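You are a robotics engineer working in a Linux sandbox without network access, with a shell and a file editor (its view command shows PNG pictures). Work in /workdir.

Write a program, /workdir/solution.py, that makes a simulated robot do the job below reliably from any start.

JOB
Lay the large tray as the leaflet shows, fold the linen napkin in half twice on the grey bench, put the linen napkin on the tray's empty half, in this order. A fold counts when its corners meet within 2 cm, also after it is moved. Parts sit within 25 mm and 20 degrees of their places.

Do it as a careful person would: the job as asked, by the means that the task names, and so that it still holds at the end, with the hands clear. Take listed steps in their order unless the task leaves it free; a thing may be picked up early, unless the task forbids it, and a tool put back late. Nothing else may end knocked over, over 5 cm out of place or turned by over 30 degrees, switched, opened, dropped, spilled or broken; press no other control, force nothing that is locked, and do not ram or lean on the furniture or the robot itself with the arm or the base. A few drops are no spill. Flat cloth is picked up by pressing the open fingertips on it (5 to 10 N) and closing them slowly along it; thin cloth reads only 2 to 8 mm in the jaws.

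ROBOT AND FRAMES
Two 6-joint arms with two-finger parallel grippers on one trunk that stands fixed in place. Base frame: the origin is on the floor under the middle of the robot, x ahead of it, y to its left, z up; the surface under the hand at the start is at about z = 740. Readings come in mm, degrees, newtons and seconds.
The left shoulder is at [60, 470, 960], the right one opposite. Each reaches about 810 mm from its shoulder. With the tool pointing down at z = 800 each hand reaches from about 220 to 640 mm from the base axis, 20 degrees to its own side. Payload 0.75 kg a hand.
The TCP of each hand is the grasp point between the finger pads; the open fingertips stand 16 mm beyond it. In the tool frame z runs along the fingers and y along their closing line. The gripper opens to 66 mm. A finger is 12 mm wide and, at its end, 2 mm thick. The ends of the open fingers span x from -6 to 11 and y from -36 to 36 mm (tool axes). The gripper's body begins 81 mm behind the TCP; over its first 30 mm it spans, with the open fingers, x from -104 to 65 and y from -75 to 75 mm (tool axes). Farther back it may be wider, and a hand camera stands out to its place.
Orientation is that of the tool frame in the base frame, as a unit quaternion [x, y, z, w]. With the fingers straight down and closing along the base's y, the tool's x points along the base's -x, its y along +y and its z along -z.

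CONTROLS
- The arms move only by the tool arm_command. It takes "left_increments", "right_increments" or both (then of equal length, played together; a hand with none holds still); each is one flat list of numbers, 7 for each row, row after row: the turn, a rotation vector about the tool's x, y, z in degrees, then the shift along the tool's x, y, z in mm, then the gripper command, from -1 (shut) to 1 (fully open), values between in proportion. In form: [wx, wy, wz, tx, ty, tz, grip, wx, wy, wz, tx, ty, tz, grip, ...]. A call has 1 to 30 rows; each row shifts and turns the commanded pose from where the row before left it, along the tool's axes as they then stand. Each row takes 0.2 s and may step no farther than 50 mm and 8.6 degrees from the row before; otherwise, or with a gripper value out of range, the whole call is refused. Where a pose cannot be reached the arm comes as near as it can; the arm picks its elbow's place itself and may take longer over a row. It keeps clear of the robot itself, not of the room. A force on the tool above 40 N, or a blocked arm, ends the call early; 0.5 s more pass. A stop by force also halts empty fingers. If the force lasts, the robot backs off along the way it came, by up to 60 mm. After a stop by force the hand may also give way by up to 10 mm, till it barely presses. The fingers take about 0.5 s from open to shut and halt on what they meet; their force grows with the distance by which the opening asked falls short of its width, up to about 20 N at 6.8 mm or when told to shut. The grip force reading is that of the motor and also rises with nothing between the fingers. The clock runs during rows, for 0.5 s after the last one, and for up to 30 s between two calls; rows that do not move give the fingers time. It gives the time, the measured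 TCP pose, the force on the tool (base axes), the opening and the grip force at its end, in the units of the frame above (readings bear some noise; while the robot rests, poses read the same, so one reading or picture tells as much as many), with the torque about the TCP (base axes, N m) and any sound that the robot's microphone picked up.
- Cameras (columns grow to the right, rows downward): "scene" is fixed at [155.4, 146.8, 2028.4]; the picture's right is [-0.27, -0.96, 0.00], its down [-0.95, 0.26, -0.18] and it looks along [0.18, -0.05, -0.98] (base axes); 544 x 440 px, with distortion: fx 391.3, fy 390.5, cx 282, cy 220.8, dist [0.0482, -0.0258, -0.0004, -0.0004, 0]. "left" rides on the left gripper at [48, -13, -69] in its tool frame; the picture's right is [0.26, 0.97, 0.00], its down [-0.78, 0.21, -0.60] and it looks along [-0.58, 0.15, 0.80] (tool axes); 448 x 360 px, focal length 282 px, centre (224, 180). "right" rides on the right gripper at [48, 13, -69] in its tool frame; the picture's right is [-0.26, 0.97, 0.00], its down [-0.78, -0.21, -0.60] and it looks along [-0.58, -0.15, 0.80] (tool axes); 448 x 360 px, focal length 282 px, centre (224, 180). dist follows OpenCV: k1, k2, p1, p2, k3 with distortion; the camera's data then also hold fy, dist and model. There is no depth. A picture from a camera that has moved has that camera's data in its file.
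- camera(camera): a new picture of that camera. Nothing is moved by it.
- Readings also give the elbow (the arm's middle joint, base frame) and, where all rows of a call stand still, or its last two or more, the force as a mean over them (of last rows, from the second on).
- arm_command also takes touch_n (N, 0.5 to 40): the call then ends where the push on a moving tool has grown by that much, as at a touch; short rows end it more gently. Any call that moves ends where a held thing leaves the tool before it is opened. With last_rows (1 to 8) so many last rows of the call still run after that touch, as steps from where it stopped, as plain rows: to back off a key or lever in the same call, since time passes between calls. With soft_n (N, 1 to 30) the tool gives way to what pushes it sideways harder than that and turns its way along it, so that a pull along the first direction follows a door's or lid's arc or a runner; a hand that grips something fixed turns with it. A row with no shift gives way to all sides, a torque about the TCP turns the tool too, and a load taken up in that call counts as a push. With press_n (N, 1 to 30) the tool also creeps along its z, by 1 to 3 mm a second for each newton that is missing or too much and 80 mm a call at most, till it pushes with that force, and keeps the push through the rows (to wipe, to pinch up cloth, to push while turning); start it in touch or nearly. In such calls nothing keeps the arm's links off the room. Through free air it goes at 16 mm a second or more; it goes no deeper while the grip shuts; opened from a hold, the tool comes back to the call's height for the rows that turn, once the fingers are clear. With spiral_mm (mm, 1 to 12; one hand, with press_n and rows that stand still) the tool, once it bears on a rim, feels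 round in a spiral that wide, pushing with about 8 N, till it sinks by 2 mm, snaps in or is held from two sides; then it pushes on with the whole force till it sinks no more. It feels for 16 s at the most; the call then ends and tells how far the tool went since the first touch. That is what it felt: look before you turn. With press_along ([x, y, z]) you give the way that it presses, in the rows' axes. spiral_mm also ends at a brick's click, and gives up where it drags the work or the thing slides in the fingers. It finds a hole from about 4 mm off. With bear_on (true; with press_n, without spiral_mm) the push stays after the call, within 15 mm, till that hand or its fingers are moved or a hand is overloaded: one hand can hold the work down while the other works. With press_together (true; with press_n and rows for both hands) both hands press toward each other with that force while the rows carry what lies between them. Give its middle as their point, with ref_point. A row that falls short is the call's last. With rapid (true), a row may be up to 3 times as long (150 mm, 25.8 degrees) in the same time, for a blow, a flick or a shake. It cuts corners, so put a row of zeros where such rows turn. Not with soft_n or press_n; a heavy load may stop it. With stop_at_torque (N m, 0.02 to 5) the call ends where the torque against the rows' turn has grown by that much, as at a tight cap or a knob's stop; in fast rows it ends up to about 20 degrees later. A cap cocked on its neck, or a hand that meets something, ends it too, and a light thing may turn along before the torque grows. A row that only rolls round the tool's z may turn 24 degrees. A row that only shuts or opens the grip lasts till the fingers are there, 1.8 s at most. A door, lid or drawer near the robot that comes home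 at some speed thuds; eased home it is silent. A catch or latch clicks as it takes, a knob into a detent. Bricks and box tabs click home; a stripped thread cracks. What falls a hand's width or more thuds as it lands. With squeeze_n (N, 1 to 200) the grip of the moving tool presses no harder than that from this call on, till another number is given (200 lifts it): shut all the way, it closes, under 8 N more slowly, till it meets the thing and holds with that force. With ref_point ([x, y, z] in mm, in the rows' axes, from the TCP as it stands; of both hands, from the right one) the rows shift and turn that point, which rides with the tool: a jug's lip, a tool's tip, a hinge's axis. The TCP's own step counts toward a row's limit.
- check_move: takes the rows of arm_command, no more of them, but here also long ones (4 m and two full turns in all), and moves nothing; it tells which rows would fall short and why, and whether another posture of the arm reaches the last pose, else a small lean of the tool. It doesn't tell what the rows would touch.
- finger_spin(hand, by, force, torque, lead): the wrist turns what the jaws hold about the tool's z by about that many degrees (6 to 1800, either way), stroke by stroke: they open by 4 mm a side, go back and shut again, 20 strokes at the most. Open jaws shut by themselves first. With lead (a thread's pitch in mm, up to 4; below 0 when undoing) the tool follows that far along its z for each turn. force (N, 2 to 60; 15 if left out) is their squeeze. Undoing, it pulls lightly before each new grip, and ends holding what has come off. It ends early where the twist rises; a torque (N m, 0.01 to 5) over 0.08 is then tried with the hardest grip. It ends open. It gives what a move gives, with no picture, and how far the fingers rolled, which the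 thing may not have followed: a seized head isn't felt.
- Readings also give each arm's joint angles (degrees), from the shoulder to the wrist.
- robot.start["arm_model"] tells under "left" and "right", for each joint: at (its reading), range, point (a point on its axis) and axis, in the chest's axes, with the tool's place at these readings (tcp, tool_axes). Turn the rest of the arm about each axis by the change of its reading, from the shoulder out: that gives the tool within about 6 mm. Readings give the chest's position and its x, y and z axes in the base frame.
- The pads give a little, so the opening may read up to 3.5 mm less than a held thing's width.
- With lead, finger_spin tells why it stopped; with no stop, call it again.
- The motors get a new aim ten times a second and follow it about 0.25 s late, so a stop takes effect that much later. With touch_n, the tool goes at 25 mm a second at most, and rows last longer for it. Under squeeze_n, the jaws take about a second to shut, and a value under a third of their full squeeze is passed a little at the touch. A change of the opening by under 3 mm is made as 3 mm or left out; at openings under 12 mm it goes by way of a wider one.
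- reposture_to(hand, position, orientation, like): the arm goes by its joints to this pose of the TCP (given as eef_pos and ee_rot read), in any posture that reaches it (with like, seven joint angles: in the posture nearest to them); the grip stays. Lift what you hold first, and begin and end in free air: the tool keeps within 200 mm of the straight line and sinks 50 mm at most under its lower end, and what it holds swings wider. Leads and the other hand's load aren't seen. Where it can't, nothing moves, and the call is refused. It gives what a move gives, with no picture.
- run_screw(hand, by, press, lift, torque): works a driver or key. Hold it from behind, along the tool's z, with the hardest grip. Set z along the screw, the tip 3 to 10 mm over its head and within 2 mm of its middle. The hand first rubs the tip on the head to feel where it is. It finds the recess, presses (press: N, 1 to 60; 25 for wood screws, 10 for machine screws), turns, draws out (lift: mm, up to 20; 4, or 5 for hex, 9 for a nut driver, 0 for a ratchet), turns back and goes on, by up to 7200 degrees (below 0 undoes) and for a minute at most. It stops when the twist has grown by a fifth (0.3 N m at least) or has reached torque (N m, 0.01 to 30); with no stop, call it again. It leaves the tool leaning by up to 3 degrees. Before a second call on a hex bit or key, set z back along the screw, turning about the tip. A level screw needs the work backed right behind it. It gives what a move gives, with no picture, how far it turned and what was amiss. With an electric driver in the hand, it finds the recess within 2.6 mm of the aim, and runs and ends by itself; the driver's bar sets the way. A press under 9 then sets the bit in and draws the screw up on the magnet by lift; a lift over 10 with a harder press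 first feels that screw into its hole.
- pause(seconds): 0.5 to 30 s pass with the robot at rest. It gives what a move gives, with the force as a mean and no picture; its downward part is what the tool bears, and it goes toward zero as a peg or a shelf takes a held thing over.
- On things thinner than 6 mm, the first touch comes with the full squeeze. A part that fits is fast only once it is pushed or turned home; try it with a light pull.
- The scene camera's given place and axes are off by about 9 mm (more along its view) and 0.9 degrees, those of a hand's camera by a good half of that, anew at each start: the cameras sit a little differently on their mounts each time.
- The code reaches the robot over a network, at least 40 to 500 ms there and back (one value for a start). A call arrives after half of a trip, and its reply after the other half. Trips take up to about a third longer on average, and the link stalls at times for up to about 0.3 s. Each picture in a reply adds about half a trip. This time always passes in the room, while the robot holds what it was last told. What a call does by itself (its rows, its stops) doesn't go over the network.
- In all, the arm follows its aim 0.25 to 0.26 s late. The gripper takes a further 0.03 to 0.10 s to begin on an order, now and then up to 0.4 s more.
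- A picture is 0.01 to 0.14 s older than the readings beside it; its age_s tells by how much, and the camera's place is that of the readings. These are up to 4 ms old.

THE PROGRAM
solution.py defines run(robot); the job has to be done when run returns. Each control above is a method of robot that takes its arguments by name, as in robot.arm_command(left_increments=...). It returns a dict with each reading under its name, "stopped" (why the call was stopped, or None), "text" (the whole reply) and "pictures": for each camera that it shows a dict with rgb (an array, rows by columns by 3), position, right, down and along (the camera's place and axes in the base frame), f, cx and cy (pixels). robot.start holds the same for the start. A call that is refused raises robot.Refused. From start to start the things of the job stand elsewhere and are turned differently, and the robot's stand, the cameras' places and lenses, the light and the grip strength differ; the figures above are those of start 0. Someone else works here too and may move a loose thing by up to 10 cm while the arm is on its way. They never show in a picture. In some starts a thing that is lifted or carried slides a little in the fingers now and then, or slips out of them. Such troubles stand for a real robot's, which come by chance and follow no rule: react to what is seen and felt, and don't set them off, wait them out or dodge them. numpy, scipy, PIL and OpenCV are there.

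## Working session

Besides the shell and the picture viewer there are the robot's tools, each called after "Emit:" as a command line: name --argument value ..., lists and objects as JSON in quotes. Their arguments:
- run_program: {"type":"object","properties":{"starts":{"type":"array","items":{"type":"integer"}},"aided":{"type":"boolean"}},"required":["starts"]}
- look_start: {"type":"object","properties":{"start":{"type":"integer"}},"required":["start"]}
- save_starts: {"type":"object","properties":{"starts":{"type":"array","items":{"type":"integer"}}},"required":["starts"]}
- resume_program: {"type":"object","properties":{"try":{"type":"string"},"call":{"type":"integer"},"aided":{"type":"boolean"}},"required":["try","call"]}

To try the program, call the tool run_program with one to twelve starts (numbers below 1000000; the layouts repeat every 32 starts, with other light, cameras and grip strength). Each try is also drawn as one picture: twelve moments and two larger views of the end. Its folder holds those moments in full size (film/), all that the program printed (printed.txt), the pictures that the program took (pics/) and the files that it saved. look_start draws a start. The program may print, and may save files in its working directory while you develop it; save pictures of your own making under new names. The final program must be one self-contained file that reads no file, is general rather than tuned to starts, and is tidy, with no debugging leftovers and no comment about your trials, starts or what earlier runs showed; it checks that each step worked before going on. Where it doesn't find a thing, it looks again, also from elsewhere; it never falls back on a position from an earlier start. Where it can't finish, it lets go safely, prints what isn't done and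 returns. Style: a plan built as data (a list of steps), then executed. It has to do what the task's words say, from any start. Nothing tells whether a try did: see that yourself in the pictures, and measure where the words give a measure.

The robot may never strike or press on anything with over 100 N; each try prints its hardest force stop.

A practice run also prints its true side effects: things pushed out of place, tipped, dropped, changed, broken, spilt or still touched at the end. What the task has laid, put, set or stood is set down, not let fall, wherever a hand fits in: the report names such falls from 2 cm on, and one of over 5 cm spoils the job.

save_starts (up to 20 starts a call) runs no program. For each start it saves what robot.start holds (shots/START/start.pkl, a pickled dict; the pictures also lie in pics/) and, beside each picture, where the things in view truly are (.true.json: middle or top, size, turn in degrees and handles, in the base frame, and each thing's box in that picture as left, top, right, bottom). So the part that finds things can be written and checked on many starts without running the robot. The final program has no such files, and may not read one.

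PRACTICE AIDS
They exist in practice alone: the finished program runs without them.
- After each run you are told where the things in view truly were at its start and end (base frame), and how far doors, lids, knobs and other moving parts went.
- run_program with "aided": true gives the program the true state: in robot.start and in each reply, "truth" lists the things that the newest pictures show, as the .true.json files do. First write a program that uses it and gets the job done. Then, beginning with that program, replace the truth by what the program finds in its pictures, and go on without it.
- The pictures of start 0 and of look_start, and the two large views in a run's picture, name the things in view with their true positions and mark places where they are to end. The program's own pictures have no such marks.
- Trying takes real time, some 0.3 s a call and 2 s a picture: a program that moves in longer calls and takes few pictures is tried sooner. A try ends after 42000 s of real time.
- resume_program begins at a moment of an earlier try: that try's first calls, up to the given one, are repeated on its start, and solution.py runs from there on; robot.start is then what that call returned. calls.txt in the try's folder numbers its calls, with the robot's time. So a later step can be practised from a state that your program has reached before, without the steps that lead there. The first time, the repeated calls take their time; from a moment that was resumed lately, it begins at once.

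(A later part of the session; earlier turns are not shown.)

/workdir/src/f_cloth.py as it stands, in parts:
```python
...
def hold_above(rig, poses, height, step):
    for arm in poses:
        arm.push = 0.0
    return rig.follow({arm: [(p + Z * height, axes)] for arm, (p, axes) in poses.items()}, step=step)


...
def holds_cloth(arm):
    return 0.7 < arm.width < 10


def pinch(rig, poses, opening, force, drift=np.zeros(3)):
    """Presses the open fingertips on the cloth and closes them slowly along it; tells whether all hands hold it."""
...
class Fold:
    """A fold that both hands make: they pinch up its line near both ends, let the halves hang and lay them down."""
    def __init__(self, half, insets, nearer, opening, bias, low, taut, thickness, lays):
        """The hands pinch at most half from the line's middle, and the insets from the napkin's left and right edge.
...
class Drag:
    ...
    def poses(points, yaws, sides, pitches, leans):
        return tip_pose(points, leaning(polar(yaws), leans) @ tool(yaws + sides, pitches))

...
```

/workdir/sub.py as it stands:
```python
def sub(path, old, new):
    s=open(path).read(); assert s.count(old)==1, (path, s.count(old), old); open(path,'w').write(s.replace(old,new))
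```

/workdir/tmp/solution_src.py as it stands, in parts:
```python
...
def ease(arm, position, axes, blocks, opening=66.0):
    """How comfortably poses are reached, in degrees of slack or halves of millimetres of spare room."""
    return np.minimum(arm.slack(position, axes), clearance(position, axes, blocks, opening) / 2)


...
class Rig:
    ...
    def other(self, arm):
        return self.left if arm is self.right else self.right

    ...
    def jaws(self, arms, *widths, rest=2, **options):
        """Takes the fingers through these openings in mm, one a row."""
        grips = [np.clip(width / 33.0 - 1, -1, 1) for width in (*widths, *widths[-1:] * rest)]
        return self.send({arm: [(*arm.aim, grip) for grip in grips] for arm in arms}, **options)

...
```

```bash
cd /workdir && cp -r src src_079 && cat src/f_cloth.py
```

```text
# Handling cloth

def tip_pose(point, axes):
    """The tool pose that puts the fingertips' lowest corners on cloth lying at the point."""
    corner = np.clip(axes[..., 2, :1] * -60, -6, 6)
    return point - axes[..., 0] * corner - axes[..., 2] * (TIP + 1.5), axes


def tip_of(pose):
    return pose[0] - tip_pose(np.zeros(3), pose[1])[0]


def leaning(direction, degrees):
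    """The turn that moves a hand's body toward the direction."""
    return spin(np.cross(Z, direction), degrees)


def press(rig, poses, force):
    """Presses the fingertips on at the poses, tilted just as these say."""
    for push in (1.0, force):
        for arm in poses:
            arm.push = push
        rig.follow({arm: [pose] for arm, pose in poses.items()}, step=3, touching=True)
    for _ in range(3):
        tilts = {arm: np.degrees(axes[2, 1] - arm.pose[1][2, 1]) for arm, (_, axes) in poses.items()}
        note("tilts", np.array(list(tilts.values())).round(2).tolist())  # dev
        if max(map(abs, tilts.values())) < 0.25:
            break
        rows = {}
        for arm, tilt in tilts.items():
            position, axes = arm.aim
            back = -tilt - 0.1 * np.sign(tilt) if abs(tilt) > 0.15 else 0
            turned = leaning(unit(at_height(axes[:, 1], 0)), back) @ axes
            rows[arm] = [(position + (axes - turned)[:, 2] * TIP, turned, arm.grip)] * 2
        rig.send(rows)


def close_slowly(rig, poses, opening, drift):
    """Shuts the pressed fingers; the hands drift by this vector for each millimetre that they close."""
    widths, rows = (opening, *np.arange(opening - 4, 12, -4), 0, 0, 0), {}
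    for arm, (position, axes) in poses.items():
        pressed, first, *aims = arm.aims_along([(position + drift * (opening - width), axes) for width in widths])
        rows[arm] = [(pressed[0] + aim[0] - first[0], pressed[1] @ first[1].T @ aim[1], width / 33 - 1)
                     for aim, width in zip(aims, widths[1:])]
    return rig.send(rows)


def hold_above(rig, poses, height, step):
    for arm in poses:
        arm.push = 0.0
    return rig.follow({arm: [(p + Z * height, axes)] for arm, (p, axes) in poses.items()}, step=step)


def descend(rig, poses, opening):
    for arm in poses:
        arm.grip = opening / 33 - 1
    for height, step in ((30, 20), (12, 8), (5, 5)):
        hold_above(rig, poses, height, step)
    note("above", *[(tip_of(arm.pose) - tip_of(pose)) for arm, pose in poses.items()])  # dev


def holds_cloth(arm):
    return 0.7 < arm.width < 10


def pinch(rig, poses, opening, force, drift=np.zeros(3)):
    """Presses the open fingertips on the cloth and closes them slowly along it; tells whether all hands hold it."""
    descend(rig, poses, opening)
    for _ in range(3):
        press(rig, poses, force)
        before = {arm: arm.pose for arm in poses}  # dev
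        if not close_slowly(rig, poses, opening, drift):
            break
        closed = opening - min(arm.width for arm in poses)
        poses, opening = {arm: (p + drift * closed, axes) for arm, (p, axes) in poses.items()}, opening - closed
        for arm in poses:
            arm.grip = opening / 33 - 1
    note_pinch(rig, poses, before); snap(rig, "pinch", *[arm.name for arm in poses]); cloth(rig, "pinch")  # dev
    for arm in poses:
        arm.push = 0.0
    return all(map(holds_cloth, poses))


def release(rig, poses):
    """Puts pinched cloth back where it was taken up, and lets go of it."""
    if any(arm.grip < -0.9 for arm in poses):
        hold_above(rig, poses, 5, 12)
        rig.jaws(poses, 16)
        hold_above(rig, poses, 50, 10)


def hover(table, poses):
    """Takes the hands to where their cameras look down on their poses on the napkin."""
    rig, napkin = table.rig, table.napkin
    table.park(*[arm for arm in rig.arms if arm not in poses])
    for arm in sorted(poses, key=lambda arm: gap(arm.pose[0], napkin.centre)):
        position, axes = poses[arm]
        backward = unit(at_height(axes[:, 0], 0))
        shifts = np.linspace(1, 0, 8)[:, None] * np.clip(100 - (position - napkin.centre) @ backward, 0, 70)
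        spots, arm.grip = position + Z * 130 + backward * shifts, 1.0
        rig.travel({arm: (spots[np.minimum(arm.slack(spots, axes), 2).argmax()], axes)}, table.blocks(), rest=3)


def take_aim(table, poses, sure):
    """The poses on the napkin, corrected by what each hand sees from above them; None if the napkin has moved."""
    hover(table, poses)
    corrected = {}
    for arm, (position, axes) in poses.items():
        TAG[0] = "hover napkin"  # dev
        tip = tip_of((position, axes))
        seen = table.napkin.as_seen(table.rig.look(arm), tip)
        if seen is None and not sure:
            return None
        corrected[arm] = position if seen is None else position + seen - tip, axes
    return corrected


class Fold:
    """A fold that both hands make: they pinch up its line near both ends, let the halves hang and lay them down."""

    def __init__(self, half, insets, nearer, opening, bias, low, taut, thickness, lays):
        """The hands pinch at most half from the line's middle, and the insets from the napkin's left and right edge.

        Each aims a little nearer to the robot, since pressed fingertips slide ahead and hanging cloth shifts.
        The bias keeps the upper half a little shorter, so that the edges under it stay in sight.
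        Jaws that read less than the thickness have missed a layer.
        The lays are the ranges of x, y and heading at which the line may end, and of how far it trails till there."""
        self.half = self.widest = half
        self.insets, self.nearer, self.opening, self.bias = insets, nearer, opening, bias
        self.low, self.taut, self.thickness, self.lays = low, taut, thickness, np.transpose(combos(*lays))
        self.ridge = opening / 2  # the cloth between the fingers
        self.drop = NAPKIN_SIDE / 2 - self.ridge - 5  # the cloth that hangs under them
        self.trail = NAPKIN_SIDE / 4 - self.ridge  # from them back to the middle of the laid napkin

    @property
    def pitches(self):
        """The pitches toward each other at which the hands do not meet."""
        pitches = np.arange(-8.0, 49, 4)
        return pitches[hull(*tip_pose(np.zeros(3), tool(0, pitches)))[..., 0].max(-1) < self.half - 6]

    def pose(self, arm, middle, angle, pitch, lean=0.0, half=None):
        """A hand's pose at its end of the line, which runs from the right hand toward angle."""
        axes = spin(polar(angle), lean) @ tool(angle + 90 + 90 * arm.side, pitch)
        return tip_pose(middle + polar(angle) * (half or self.half) * arm.side, axes)

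    def eases(self, arm, middles, angles, leans, blocks):
        """The ease of each line (first axis) with each pitch (second) and lean (third)."""
        pose = self.pose(arm, middles[:, None, None], angles[:, None, None], self.pitches[:, None], leans)
        return ease(arm, *pose, blocks, self.opening / 2)

    def prospect(self, table, middles, creases):
        """How easily both hands would pinch napkins with these middles whose creases lie toward these headings."""
        eases = [self.eases(arm, middles, creases + 180, vec(0), table.blocks()) for arm in table.rig.arms]
        return np.minimum(*(each.max((1, 2)) for each in eases))

    def pinches(self, arm, blocks):
        """For each pitch of the later stages, the ease of the pinch and its pitch, which differs where it has to."""
        eases = self.eases(arm, self.middle[None], vec(self.angle), vec(0), blocks)[0, :, 0]
        changes = np.abs(self.pitches[:, None] - self.pitches)
        merits = np.where(changes > 0, np.minimum(eases, 5) - changes / 12, eases)
        return merits.max(1), self.pitches[merits.argmax(1)]

    def set_line(self, napkin):
        """Puts the line through the napkin's middle, with its ends the insets from the edges."""
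        corners = napkin.corners
        self.angle = heading(corners[0] - corners[1] + corners[3] - corners[2]) + 90
        left, right = (napkin.waist - corners[:2].mean(0)) @ polar(self.angle) + vec(-1, 1) * self.insets
        self.half = np.clip((left - right) / 2, 28, self.widest)
        self.middle = at_height(corners[:2].mean(0), BENCH_Z) + polar(self.angle) * (left - self.half)

    def free_lays(self, table):
        """The ends, directions and runs of the lays that keep the cloth on the bench and off all things."""
        ends, aheads, runs = at_height(self.lays[:, :3], BENCH_Z), polar(self.lays[:, 2]), self.lays[:, 3:]
        area = np.stack([ends + aheads * forward + np.cross(Z, aheads) * side * (self.half + 16)
                         for forward in np.linspace(15 - runs, self.ridge + 10, 5)
                         for side in np.linspace(-1, 1, 7)], 1)
        inside = np.minimum(area[..., 0] - table.front, PLATFORM.beside(area) - 50)
        free = np.min([inside, *[block.beside(area) for block in table.blocks()]], axis=(0, 2)) > 8
        if not free.any():
            raise Trouble("there is no room to lay the napkin down")
        return ends[free], aheads[free], runs[free]

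    def tilts(self, arm, tops, ends, aheads, angles, blocks):
        """For each lay, a hand's best tilts (two pitches and two leans), their ease and how well they suit cloth."""
        leans, index = np.arange(-40.0, 41, 10), np.arange(len(ends))
        signed = leans * np.sign(aheads[:, :1])
        strain = 8.0 * (np.abs(leans) > 30)  # the steepest leans are only for what is out of reach without them
        high, *lows = (np.minimum(self.eases(arm, middles, angles, signed[:, None], blocks) * 1.8, ENOUGH) - strain
                       for middles in (tops, ends + Z * 5, ends + aheads * (self.ridge + 10) + Z * 5))
        first, pinched = self.pinches(arm, blocks)
        eases = np.minimum(np.minimum(first[:, None], high.max(-1, keepdims=True)), np.minimum(*lows))
        liking = np.minimum(leans, 21) / 10 - np.abs(self.pitches[:, None] - 14) / 30
        pitch, lean = np.unravel_index((eases + liking).reshape(len(ends), -1).argmax(1), liking.shape)
        start = (high[index, pitch] + leans / 10).argmax(1)
        return (np.c_[pinched[pitch], self.pitches[pitch], signed[index, start], signed[index, lean]],
                eases[index, pitch, lean], liking[pitch, lean] + leans[start] / 15)

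    def plan(self, table, following):
        """Chooses where to lay the fold down, with an eye on the following step; returns the poses for the pinch."""
        arms = table.rig.arms
        self.set_line(table.napkin)
        ends, aheads, runs = self.free_lays(table)
        angles, tops = wrap(heading(aheads), 180) + 90, ends - aheads * runs + Z * (self.drop + 14)
        tilts, eases, likings = zip(*(self.tilts(arm, tops, ends, aheads, angles, table.blocks()) for arm in arms))
        worst = np.min([*eases, following.prospect(table, ends - aheads * self.trail, heading(aheads))], axis=0)
        best = np.argmax(worst + 3 * np.minimum(worst, 4) + sum(likings) + runs[:, 0] / 12)
        note("plan fold", self.middle, self.angle, "to", ends[best], angles[best], *[each[best] for each in tilts], "ease", worst[best], "run", runs[best, 0], "half", self.half)  # dev
        if worst[best] < -3:
            raise Trouble("the hands cannot fold the napkin from where it lies")
        self.top, self.end, self.end_angle, self.ahead = tops[best], ends[best], angles[best], aheads[best]
        self.hands = {arm: each[best] for arm, each in zip(arms, tilts)}
        middle = self.middle - spin(Z, self.angle - self.end_angle) @ self.ahead * self.bias
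        return {arm: self.pose(arm, middle - X * nearer, self.angle, self.hands[arm][0])
                for arm, nearer in zip(arms, self.nearer)}

    def take(self, rig, poses):
        """Pinches the line and lifts it a little; a hand that comes up with too little pinches again, less widely."""
        again = poses
        for share, thickness in ((1, self.thickness), (0.65, 0), (0.8, 0)):
            if share < 1:
                hold_above(rig, poses, 4, 8)
                rig.jaws(again, self.opening * share)
            if pinch(rig, again, self.opening * share, 11):
                hold_above(rig, poses, 3, 2)
                note("REL eased", *[a.width for a in rig.arms])  # dev
                hold_above(rig, poses, 25, 6)
                note("REL raised", *[a.width for a in rig.arms]); PROBE(self, rig)  # dev
            again = {arm: pose for arm, pose in poses.items() if not holds_cloth(arm) or arm.width < thickness}
            if not again:
                return True
        return False

    def within_reach(self, arm, middle, angle, stage, half):
        """A hand's pose at a stage from 0 (pinch) over 1 (top) to 2 (end), leaning as planned or as it can."""
        (first, later, high, low), changes = self.hands[arm], np.arange(-20.0, 21, 4)
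        pitch, lean = np.interp(stage, (0, 1), (first, later)), np.interp(stage, (0, 1, 2), (0, high, low))
        positions, axes = self.pose(arm, middle, angle, pitch, lean + changes, half)
        best = np.argmax(np.minimum(arm.slack(positions, axes), 3) - np.abs(changes) / 10)
        if changes[best]: note("lean changed", arm.name, stage, changes[best], arm.slack(positions, axes)[[5, best]])  # dev
        return positions[best], axes[best]

    def run_through(self, rig, napkin):
        """With the line pinched, lifts it till the halves hang, trails them down on the bench and lets go."""
        tips = [tip_of(arm.pose) for arm in rig.arms]
        middle, half = at_height(np.mean(tips, axis=0), BENCH_Z), gap(*tips) / 2 + self.taut
        angle, up = self.angle + wrap(heading(tips[0] - tips[1]) - self.angle), at_height(middle, self.top[2])
        top, end, ahead, last = self.top, self.end, self.ahead, self.end_angle

        def go(keys, half=half, **options):
            paths = {arm: [self.within_reach(arm, *key, half) for key in keys] for arm in rig.arms}
            return rig.follow(paths, **options)
        lift = [(up + (top - up) * t, angle + (last - angle) * t, t) for t in np.linspace(0, 1, 7)]
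        if go(lift, step=18, swing=5, rest=2) and all(map(holds_cloth, rig.arms)):
            go(lift[-1:], step=18, swing=5, rest=2)
        note("REL up", *[a.width for a in rig.arms], rig.reply["stopped"])  # dev
        if not all(map(holds_cloth, rig.arms)):
            return False
        snap(rig, "hang", "left", "right")  # dev
        glide = gap(top, end) - self.drop + 30
        down = [(top + ahead * min(glide - 5, 90) - Z * 32, last, 1.2), (top + ahead * glide - Z * 35, last, 1.3),
                (top + ahead * (glide + 37) - Z * 66, last, 1.6), (end - ahead * 8 + Z * (self.low + 5), last, 2),
                (end + Z * self.low, last, 2)]
        if go(down, step=14):
            go(down[-2:], step=14)
        note("REL laid", *[a.width for a in rig.arms], rig.reply["stopped"]); snap(rig, "laid", "right"); cloth(rig, "laid")  # dev
        rig.jaws(rig.arms, 14)
        go([(end + ahead * (self.ridge + 10) + Z * z, last, 2) for z in (self.low, 40)], step=10, rest=0)
        go([(end + ahead * (self.ridge + 10) + Z * 100, last, 2)], max(half, 100), step=20, rest=0)
        napkin.folds += 1
        napkin.centre, napkin.yaw = end - ahead * self.trail, heading(ahead) + 90 * (2 - napkin.folds)
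        return True


class Drag:
    """One hand draws the folded napkin along by its closed corner, so that the layers stay together.

    One fingertip pins all layers down while the other one ploughs the crease up against it."""

    opening, depth, aside = 44, 34, 22

    @staticmethod
    def poses(points, yaws, sides, pitches, leans):
        return tip_pose(points, leaning(polar(yaws), leans) @ tool(yaws + sides, pitches))

    @staticmethod
    def hand(table):
        return min(table.rig.arms, key=lambda arm: gap(arm.shoulder, table.tray.centre))

    def prospect(self, table, middles, creases):
        """How easily napkins with these middles and headings would be taken, even if letting go turns them a little."""
        grips, yaws = middles + spin(Z, creases) @ vec(62, self.aside - 54, 0), creases + 10
        sides, pitches = combos((-90, 90), range(-8, 41, 8))
        poses = self.poses(grips[:, None], yaws[:, None], sides, pitches, 3)
        return ease(self.hand(table), *poses, table.blocks(), 30).max(1) + 4

    @staticmethod
    def track(napkin, grip, goal, arrival):
        """Points for the fingertips that leave the napkin's middle at the goal, and how far it has turned at each."""
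        lead, first = gap(grip, napkin.centre), heading(grip - napkin.centre)
        t = np.linspace(0, 1, 49)[:, None]
        shares = (1 - t) ** 3, 3 * t * (1 - t) ** 2, 3 * t * t * (1 - t), t ** 3
        goal = goal + polar(arrival + 95) * 7
        end, span = goal + polar(arrival) * lead, gap(goal, napkin.centre)
        for _ in range(3):
            marks = grip, grip + polar(first) * span * 0.15, end - polar(arrival) * span * 0.6, end
            points = sum(mark * share for mark, share in zip(marks, shares))
            middles = [napkin.centre]
            for point in points[1:]:
                middles.append(point + polar(heading(middles[-1] - point)) * lead)
            end = end + at_height(goal - middles[-1], 0)
        turns = np.unwrap(heading(points - middles), period=360) - first
        gone = np.r_[0, np.cumsum(gap(points[1:], points[:-1]))]
        points[:, 2] = np.minimum(grip[2] + gone * 0.8, goal[2] + np.minimum(6 + (gone[-1] - gone) * 0.6, 32))
        return points[::4], turns[::4]

    def plan(self, table, goal):
        """Chooses the track and the hand's tilts along it; to reach far, the hand twists against the crease."""
        arm, napkin, corners, blocks = self.hand(table), table.napkin, table.napkin.corners, table.blocks()
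        crease = unit(corners[0] - corners[3])
        grip = corners[3] + crease * self.aside + np.cross(Z, crease) * self.depth
        grip[2] = table.level(napkin, napkin.centre) + 2
        sides, first, last, lean, twist = combos((-90, 90), *[range(-32, 41, 8)] * 2, (10, 20, 30), (0, -14, -28))
        outward, options = polar(heading(crease) - 90 + twist), []
        for askew in (0, -20, 20):
            points, turns = self.track(napkin, grip, goal, table.tray.yaw - 50 + askew)
            t = np.linspace(0, 1, len(points))[:, None]
            pitches = first + (last - first) * t
            leans = 2.5 + (7.5 + twist) * np.minimum(5 * t, 1) + (lean - 10 - twist) * t
            yaws = heading(outward) + turns[:, None] - twist * t
            poses = self.poses(points[:, None] - crease * twist[:, None] / 3, yaws, sides, pitches, leans)
            start = poses[0][0] + outward * self.opening / 2, poses[1][0]
            smooth = np.abs(np.diff(arm.joints(*poses), axis=0)).max((0, 2)) < 90
            eases = np.where(smooth, np.minimum(ease(arm, *poses, blocks, 30).min(0), ease(arm, *start, blocks)), -99)
            liking = lean / 15 + twist / 7 - np.abs(pitches - 8).mean(0) / 30 - np.abs(last - first) / 25
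            merits = np.minimum(eases, 6) + 2 * np.minimum(eases, 2) + liking - abs(askew) / 5
            best = merits.argmax()
            path = list(zip(poses[0][:, best], poses[1][:, best]))
            options.append((merits[best], eases[best], outward[best], path, yaws[-1, best]))
            note("option", askew, eases[best], sides[best], first[best], last[best], lean[best], twist[best], yaws[-1, best])  # dev
        _, easiest, self.outward, self.path, self.yaw = max(options, key=lambda option: option[0])
        note("option taken", easiest, self.yaw, heading(self.outward) - heading(crease) + 90)  # dev
        if easiest < -1:
            raise Trouble("no hand can draw the napkin onto the tray")
        self.arm, self.goal = arm, goal
        return {arm: (self.path[0][0] + self.outward * self.opening / 2, self.path[0][1])}

    def take(self, rig, poses):
        return pinch(rig, poses, self.opening, 5, -self.outward * 0.55)

    def run_through(self, rig, napkin):
        arm, (position, axes) = self.arm, self.path[-1]
        stopped = rig.follow({arm: self.path[1:]}, step=16)
        note("REL drawn", arm.width, stopped); snap(rig, "drawn", arm.name); cloth(rig, "drawn")  # dev
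        held = holds_cloth(arm) and not stopped
        position, axes = (position, axes) if held else arm.pose
        rig.jaws([arm], 14)
        if rig.follow({arm: [(position + polar(self.yaw) * 24 + Z * z, axes) for z in (2, 80)]}, step=10):
            rig.move(arm, arm.pose[0] + Z * 60, step=10)
        if held:
            napkin.centre, napkin.yaw = self.goal, self.yaw
        else:
            napkin.centre = position - polar(napkin.yaw - 55) * 50
        return held


def corner_hold(table, arms, point, across, pitch=16, offset=np.zeros(3)):
    """A hand and its pose with the fingertips astride the point along the heading across, or that offset from it."""
    askew, sides, pitches = combos(range(-45, 46, 15), (-90, 90), range(-24, 41, 4))
    positions, axes = tip_pose(point, tool(across + askew + sides, pitches))
    positions = positions + axes @ offset
    eases = np.array([np.minimum(ease(arm, positions, axes, table.blocks(), 40), ENOUGH) for arm in arms])
    merits = eases + 3 * np.minimum(eases, 3) - np.abs(pitches - pitch) / 8 - np.abs(askew) / 4
    hand, best = np.unravel_index(merits.argmax(), merits.shape)
    note("plan corner", arms[hand].name, across, askew[best], sides[best], pitches[best], eases[hand, best])  # dev
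    if eases[hand, best] < 0:
        raise Trouble("no hand reaches the napkin's corner")
    return arms[hand], (positions[best], axes[best])


def slide_together(table, arm, tips):
    """Presses one fingertip on each of two tips of cloth, slides them toward each other and pats the pleat flat."""
    rig, opening = table.rig, min(gap(*tips) + 8, 60)
    _, pose = corner_hold(table, [arm], tips.mean(0) + polar(table.napkin.yaw - 45) * 6.5, heading(tips[1] - tips[0]))
    table.send(arm, (pose[0] + Z * 60, pose[1]), opening)
    descend(rig, {arm: pose}, opening)
    press(rig, {arm: pose}, 7)
    snap(rig, "slide", arm.name); before = {arm: arm.pose}  # dev
    rig.jaws([arm], *np.linspace(opening, 13.5, int(opening / 4) - 2)[1:])
    note_pinch(rig, {arm: pose}, before); snap(rig, "slid", arm.name)  # dev
    hold_above(rig, {arm: pose}, 40, 8)
    snap(rig, "lifted", arm.name); note("RESULT lifted", true_spread(rig))  # dev
    rig.jaws([arm], 0)
    descend(rig, {arm: pose}, 0)
    press(rig, {arm: pose}, 7)
    hold_above(rig, {arm: pose}, 40, 8)
    table.napkin.slides += 1
```

```bash
cd /workdir && cat src/g_plan.py && cat mk.sh
```

```text
# The steps and the plan

def take_napkin(table, action, aim):
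    """Pinches the napkin where the action's plan says, looking again and trying again where that is needed."""
    rig, napkin, doubted = table.rig, table.napkin, None
    for _ in range(6):
        poses = take_aim(table, action.plan(table, aim), doubted is not None and gap(doubted, napkin.centre) < 12)
        doubted = None if poses else napkin.centre
        if poses:
            if action.take(rig, poses) and action.run_through(rig, napkin):
                return table.locate(napkin)
            release(rig, poses)
        table.locate(napkin)
    raise Trouble("the napkin cannot be picked up")


def fold(table, action, following):
    table.locate(table.napkin)
    take_napkin(table, action, following)


def even_out(table):
    """Looks closely whether the four corners meet, and slides them together for as long as they do not."""
    rig, napkin, spread = table.rig, table.napkin, np.inf
    for attempt, height in enumerate((130, 140, 150, 140, 130)):
        corner, across = napkin.corners[1], napkin.yaw + 45
        arm = corner_hold(table, rig.arms, corner, across)[0]
        table.send(*corner_hold(table, [arm], corner, across, 0, vec(40, 0, -height)))
        TAG[0] = "tips"  # dev
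        tips = napkin.tips(rig.look(arm))
        note("RESULT tips", None if tips is None else gap(*tips), "true", true_spread(rig))  # dev
        if tips is None:
            table.locate(napkin)
            continue
        spread = gap(*tips)
        if attempt == 4 or spread < min(15 + 1.5 * napkin.slides, 18):
            break
        slide_together(table, arm, tips)
    if spread > 22:
        print("The napkin's corners are not seen to meet.")


def put_napkin(table, action, right, back):
    table.locate(table.tray)
    table.locate(table.napkin)
    goal = table.tray.spot(right, back)
    take_napkin(table, action, goal)
    note("RESULT carry", table.napkin.centre - goal, table.napkin.yaw)  # dev
    if gap(table.napkin.centre, goal) > 50:
        raise Trouble("the napkin lies off the middle of the tray's empty half")


def confirm(table, *parts):
    amiss = first_amiss(table, parts, 9)
    if amiss:
        raise Trouble(f"the {amiss[0].name} has left its place")


def saucer_place(table):
    return table.tray.spot(88, 39), 0


def cup_place(table):
    """The cup stands in the saucer's well with its handle toward the robot."""
    return table.saucer.centre + Z * 4, table.tray.yaw + 180


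def sachet_place(table):
    """The sachet goes a little farther forward where the saucer would leave no room for a finger."""
    spot, backward = table.tray.spot(86, -79), polar(table.tray.yaw)
    return spot - backward * np.clip(117 - (table.saucer.centre - spot) @ backward, 0, 10), table.tray.yaw + 90


def make_plan(table):
    """The job as a list of steps: what each does in words, its function and what that is given."""
    saucer, cup, sachet = (table.saucer, saucer_place), (table.cup, cup_place), (table.sachet, sachet_place)
    first = Fold(half=124, insets=(16, 16), nearer=(2.5, 0.5), opening=57, bias=1.8, low=7, taut=1, thickness=0,
                 lays=((360, 380, 400, 420, 440, 450, 460, 470), range(-120, 161, 20), range(-115, -64, 10),
                       (145, 165, 185)))
    second = Fold(half=46, insets=(21, 12), nearer=(1.5, 0.5), opening=60, bias=0.5, low=13, taut=0, thickness=1.85,
                  lays=(range(380, 531, 15), range(-60, 161, 20), (-15, 0, 15), (178, 205, 230)))
    drag = Drag()
    return [
        ("calibrate the arms and the cameras", calibrate),
        ("find the things on the bench", survey),
        ("set the saucer on the tray", lay, saucer),
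        ("set the cup on the saucer", lay, saucer, cup),
        ("lay the sugar sachet in front of the saucer", lay, saucer, cup, sachet),
        ("fold the napkin in half", fold, first, second),
        ("fold the napkin in half again", fold, second, drag),
        ("make the napkin's corners meet", even_out),
        ("put the napkin on the tray's empty half", put_napkin, drag, -95, 2),
        ("make the napkin's corners meet on the tray", even_out),
        ("see that the tray is still laid", confirm, saucer, cup, sachet),
    ]


def let_go_safely(table):
    """Sets down whatever a hand still holds and takes both hands clear."""
    rig = table.rig
    for arm in rig.arms:
        arm.push = 0.0
        position, axes = arm.pose
        if arm.grip < -0.9 and arm.width > 0.7:
            lower(rig, arm, (at_height(position, BENCH_Z + 25), axes), 8)
            rig.jaws([arm], arm.width + 12, squeeze_n=200)
        if position[2] < BENCH_Z + 120:
            rig.move(arm, at_height(arm.pose[0], BENCH_Z + 140), step=15)
    table.park(*rig.arms)


@dev  # dev
def run(robot):
    table = Table(Rig(robot))
    begin(table)  # dev
    plan = make_plan(table)
    for index, (name, step, *details) in enumerate(plan):
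        try:
            step(table, *details)
            done(table, name)  # dev
        except Exception as reason:
            if not isinstance(reason, Trouble): note(traceback.format_exc())  # dev
            print(f"Could not {name}: {reason}.")
            print("Not done:", "; ".join(entry[0] for entry in plan[index:]) + ".")
            note("TROUBLE", name, reason)  # dev
            break
    let_go_safely(table)
    snap(table.rig, "final", "scene")  # dev
#!/bin/bash
# mk.sh [exp.py]  -> solution.py with logging;  mk.sh final -> tidy file
cd /workdir
if [ "$1" = final ]; then cat $(ls src/*.py | grep -v zdev) | grep -v '# dev$' > solution.py
else cat src/*.py ${1:-/dev/null} > solution.py; fi
python3 -c "import ast;ast.parse(open('solution.py').read())"
```

```bash
cd /workdir && cat bodyB.py && cat sub.py && ls
```

```text
def tell(table, what, cam):
    snap(table.rig, what, cam); t=thing(table.rig.truth,'linen napkin')
    if t: print(what, A(t['own_corners']).astype(int).tolist(), t['top_z'], [a.width for a in table.rig.arms])
def retry(table,f):
    rig=table.rig; poses=restore(table,f); arm=rig.left
    hold_above(rig,poses,3,2); hold_above(rig,poses,25,6); tell(table,'raised','left')
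    hold_above(rig,poses,4,8); rig.jaws([arm],OPEN); hold_above(rig,{arm:poses[arm]},60,10); tell(table,'opened','left')
    p,axes=poses[arm]; q=(p-polar(f.angle)*IN,axes)
    pinch(rig,{arm:q},OPEN,11); tell(table,'pinched','left')
    poses[arm]=q; hold_above(rig,poses,3,2); hold_above(rig,poses,25,6)
    f.run_through(rig,table.napkin); table.locate(table.napkin); tell(table,'folded','right')
OPEN,IN=66,0
_make_plan=make_plan
def make_plan(table):
    plan=_make_plan(table); return [('fold the napkin in half',retry,plan[5][2])]+plan[6:8]
def sub(path, old, new):
    s=open(path).read(); assert s.count(old)==1, (path, s.count(old), old); open(path,'w').write(s.replace(old,new))
an1.py
an10.py
an11.py
an12.py
an13.py
an14.py
an15.py
an16.py
an17.py
an18.py
an19.py
an2.py
an3.py
an4.py
an5.py
an6.py
an7.py
an8.py
an9.py
bodyA.py
bodyB.py
ca.py
cache.py
cal.json
cam.py
cb.py
cc.py
cd.py
crop.py
dry.py
dry2.py
dry3.py
dry4.py
dv.py
exp.py
exp16.py
exp22.py
exp23.py
exp24.py
exp26.py
exp27.py
exp28.py
exp35.py
expB.py
expC.py
expres.py
expres_base.py
fake.py
fk.py
lay.py
lay2.py
lib0.py
lib1.py
lib2.py
lib2_old.py
mk.sh
mkres.py
mkres2.py
mkres3.py
mkres4.py
mkres5.py
mont.py
nt.sh
pics
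pre.py
probe.py
regress.py
res.sh
res2.py
runs
sheet.py
shots
solution.py
src
src_027
src_028
src_029
src_030
src_031
src_034
src_035
src_036
src_037
src_038
src_040
src_041
src_041pre
src_053
src_058
src_064
src_066
src_067pre
src_069
src_079
src_tmp_before_rewrite
start0
sub.py
sw.py
t1.py
t10.py
t11.py
t12.py
t13.py
t14.py
t15.py
t16.py
t17.py
t18.py
t19.py
t2.py
t20.py
t21.py
t22.py
t23.py
t24.py
t25.py
t26.py
t27.py
t28.py
t29.py
t3.py
t30.py
t31.py
t32.py
t33.py
t34.py
t35.py
t36.py
t37.py
t38.py
t39.py
t4.py
t40.py
t41.py
t42.py
t43.py
t44.py
t45.py
t46.py
t47.py
t48.py
t49.py
t5.py
t50.py
t51.py
t52.py
t53.py
t54.py
t55.py
t56.py
t57.py
t58.py
t59.py
t6.py
t60.py
t61.py
t62.py
t63.py
t64.py
t65.py
t66.py
t67.py
t67a.py
t68.py
t69.py
t7.py
t70.py
t71.py
t72.py
t73.py
t74.py
t75.py
t76.py
t77.py
t78.py
t79.py
t8.py
t80.py
t81.py
t82.py
t83.py
t84.py
t85.py
t86.py
t87.py
t88.py
t89.py
t9.py
t90.py
t91.py
t92.py
tmp
vw.py
zoom.py
```

```bash
cd /workdir && python3 - <<'EOF'
from sub import sub
p='src/f_cloth.py'
sub(p,'''    def __init__(self, half, insets, nearer, opening, bias, low, taut, thickness, lays):''','''    def __init__(self, half, insets, nearer, openings, bias, low, taut, thickness, lays):''')
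sub(p,'''        Jaws that read less than the thickness have missed a layer.
''','''        Jaws that read less than the thickness have missed a layer; the openings are for one pinch after the other.
''')
sub(p,'''        self.insets, self.nearer, self.opening, self.bias = insets, nearer, opening, bias
''','''        self.insets, self.nearer, self.openings, self.bias = insets, nearer, openings, bias
''')
sub(p,'''        self.ridge = opening / 2  # the cloth between the fingers
''','''        self.ridge = openings[0] / 2  # the cloth between the fingers
''')
sub(p,'''        return ease(arm, *pose, blocks, self.opening / 2)
''','''        return ease(arm, *pose, blocks, self.ridge)
''')
sub(p,'''        """Pinches the line and lifts it a little; a hand that comes up with too little pinches again, less widely."""
        again = poses
        for share, thickness in ((1, self.thickness), (0.65, 0), (0.8, 0)):
            if share < 1:
                hold_above(rig, poses, 4, 8)
                rig.jaws(again, self.opening * share)
            if pinch(rig, again, self.opening * share, 11):
''','''        """Pinches the line and lifts it a little; a hand that comes up with too little pinches again."""
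        again = poses
        for attempt, opening in enumerate(self.openings):
            if attempt:
                hold_above(rig, poses, 4, 8)
                rig.jaws(again, opening)
            if pinch(rig, again, opening, 11):
''')
sub(p,'''            again = {arm: pose for arm, pose in poses.items() if not holds_cloth(arm) or arm.width < thickness}
''','''            least = 0 if attempt else self.thickness
            again = {arm: pose for arm, pose in poses.items() if not holds_cloth(arm) or arm.width < least}
''')
p='src/g_plan.py'
sub(p,'''    first = Fold(half=124, insets=(16, 16), nearer=(2.5, 0.5), opening=57, bias=1.8, low=7, taut=1, thickness=0,
                 lays=((360, 380, 400, 420, 440, 450, 460, 470), range(-120, 161, 20), range(-115, -64, 10),
                       (145, 165, 185)))
    second = Fold(half=46, insets=(21, 12), nearer=(1.5, 0.5), opening=60, bias=0.5, low=13, taut=0, thickness=1.85,
                  lays=(range(380, 531, 15), range(-60, 161, 20), (-15, 0, 15), (178, 205, 230)))
''','''    first = Fold(half=124, insets=(16, 16), nearer=(2.5, 0.5), openings=(57, 66, 66), bias=1.8, low=7, taut=1,
                 thickness=0, lays=((360, 380, 400, 420, 440, 450, 460, 470), range(-120, 161, 20),
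                                    range(-115, -64, 10), (145, 165, 185)))
    second = Fold(half=46, insets=(21, 12), nearer=(1.5, 0.5), openings=(60, 39, 48), bias=0.5, low=13, taut=0,
                  thickness=1.85, lays=(range(380, 531, 15), range(-60, 161, 20), (-15, 0, 15), (178, 205, 230)))
''')
EOF
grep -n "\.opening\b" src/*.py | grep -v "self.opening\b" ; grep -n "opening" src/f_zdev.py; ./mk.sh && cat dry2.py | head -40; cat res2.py
```

```text
src/e_dishes.py:59:        table.send(arm, self.taking[0], thing.opening)
"""Dry run on made-up layouts: dry2.py first last"""
import sys,os,time,io,contextlib,re
from fake import *
for seed in range(int(sys.argv[1]),int(sys.argv[2])):
    G={'__name__':'sol'}; exec(compile(open('solution.py').read(),'solution.py','exec'),G)
    f=Fake(0,G); A=np.array; rng=np.random.default_rng(seed); U=rng.uniform; vec=G['vec']; Block=G['Block']; polar=G['polar']
    b=A([rng.choice([560,610]),rng.choice(range(-250,101,50)),740.])
    while 1:
        P={'tray':(b+vec(-170,-265,0),0.),'leaflet':(b+vec(U(170,210),U(-335,-110),0),U(-8,8)),'sugar sachet':(b+vec(U(5,42),U(-220,-10),0),U(-25,25)),
           'napkin':(b+vec(-160,100,0)+(rng.random()<.5)*vec(U(-40,40),U(-10,35),0),U(-5,6)),
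           'saucer':(vec(U(320,420),U(170,450),740),0.),'cup':(vec(U(520,705),U(80,300),740),U(-180,180))}
        n=Block(P['napkin'][0],P['napkin'][1],(280,280),0)
        if n.beside(P['saucer'][0])>70 and n.beside(P['cup'][0])>60 and G['gap'](P['cup'][0],P['saucer'][0])>170 and P['saucer'][0][0]>b[0]-285: break
        if rng.random()<.01: b=A([rng.choice([560,610]),rng.choice(range(-250,101,50)),740.])
    def see(self,th,view,around,reach):
        if th.centre is None:
            p=P[th.name]; th.centre,th.yaw=p[0],G['wrap'](p[1],th.symmetry)
            if th.name=='sugar sachet': th.holder.centre,th.holder.yaw=th.centre,th.yaw
        th.centre=G['at_height'](th.centre,self.level(th,th.centre))
        if th.name=='napkin':
            if th.folds!=getattr(th,'known',0):
                th.known=th.folds; th.yaw+=rng.normal()*(5,9)[th.folds-1]; th.centre=th.centre+vec(*rng.normal(size=2)*8,0)
            th.size=((280,280),(280,113),(124,113))[th.folds]; th.corners=th.outline(th.centre,th.yaw); th.waist=(th.corners[::2]+th.corners[1::2])/2
        return True
    G['Table'].see=see; G['Thing'].still_there=lambda *a:True; G['front_edge']=lambda t:t.tray.centre[0]-194; G['Napkin'].as_seen=lambda s,v,p:p
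    G['Napkin'].tips=lambda s,v:s.corners[1]+np.array([[-1],[1]])*G['polar'](s.yaw+45*(seed%4))*(10 if setattr(s,'n',getattr(s,'n',0)+1) or s.n%2 else 3)
    G['calibrate']=lambda t:see(t,t.napkin,0,0,0)
    G['report']=lambda *a:0; G['FRICTION']=G['FRICTION']*0; G['done']=lambda *a:0
    os.chdir('tmp'); t0=time.time(); so=io.StringIO()
    with contextlib.redirect_stdout(so): G['run'](f)
    os.chdir('..'); out=[]
    for x in G['NOTES']:
        if x.startswith(('Trace','TROUBLE')): out.append(x[-300:])
        elif x.startswith('plan') and 'ease' in x: out.append(x.split()[1][:3]+x.split('ease')[1].split()[0].split('.')[0])
        elif x.startswith('option taken'): out.append('drag'+x.split()[2].split('.')[0])
    print(seed,b[:2].astype(int).tolist(),(P['napkin'][0]-b)[:2].astype(int).tolist(),*out,*[l for l in so.getvalue().split('\n') if 'slack -' in l],flush=True)
import sys,re
from dv import last
for r in last(sys.argv[1]):
    N=open(r+'/notes.txt').read().split('\n'); out=[]
    for l in N:
        if l.startswith('RESULT fold the napkin in half again'): out.append('F2 '+l.split()[-1])
        elif l.startswith('RESULT fold'): out.append('F1 '+l[l.find('['):].replace('.0','').replace(' ',''))
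        elif l.startswith('RESULT tips'): w=l.split(); out.append(f"t{w[2].split('.')[0]}/{w[4]}")
        elif l.startswith('RESULT lifted'): out.append('>'+l.split()[-1])
        elif l.startswith('RESULT smooth'): out.append('sm'+l.split(']]')[1].split()[0].split('.')[0])
        elif l.startswith('VARIANT') and len(l)>11: out.append(re.sub(r"[^-\d,]",'',l))
        elif l.startswith('RESULT carry'): out.append('carry'+re.sub(r'\s+',' ',l[12:]))
        elif l.startswith('TROUBLE'): out.append(l)
        elif l.startswith('STOP'): out.append('STOP')
        elif l.startswith('REL pinch') and l.split(' w ')[1].startswith('0.'): out.append('miss')
    print(r.split('start')[1],*out)
```

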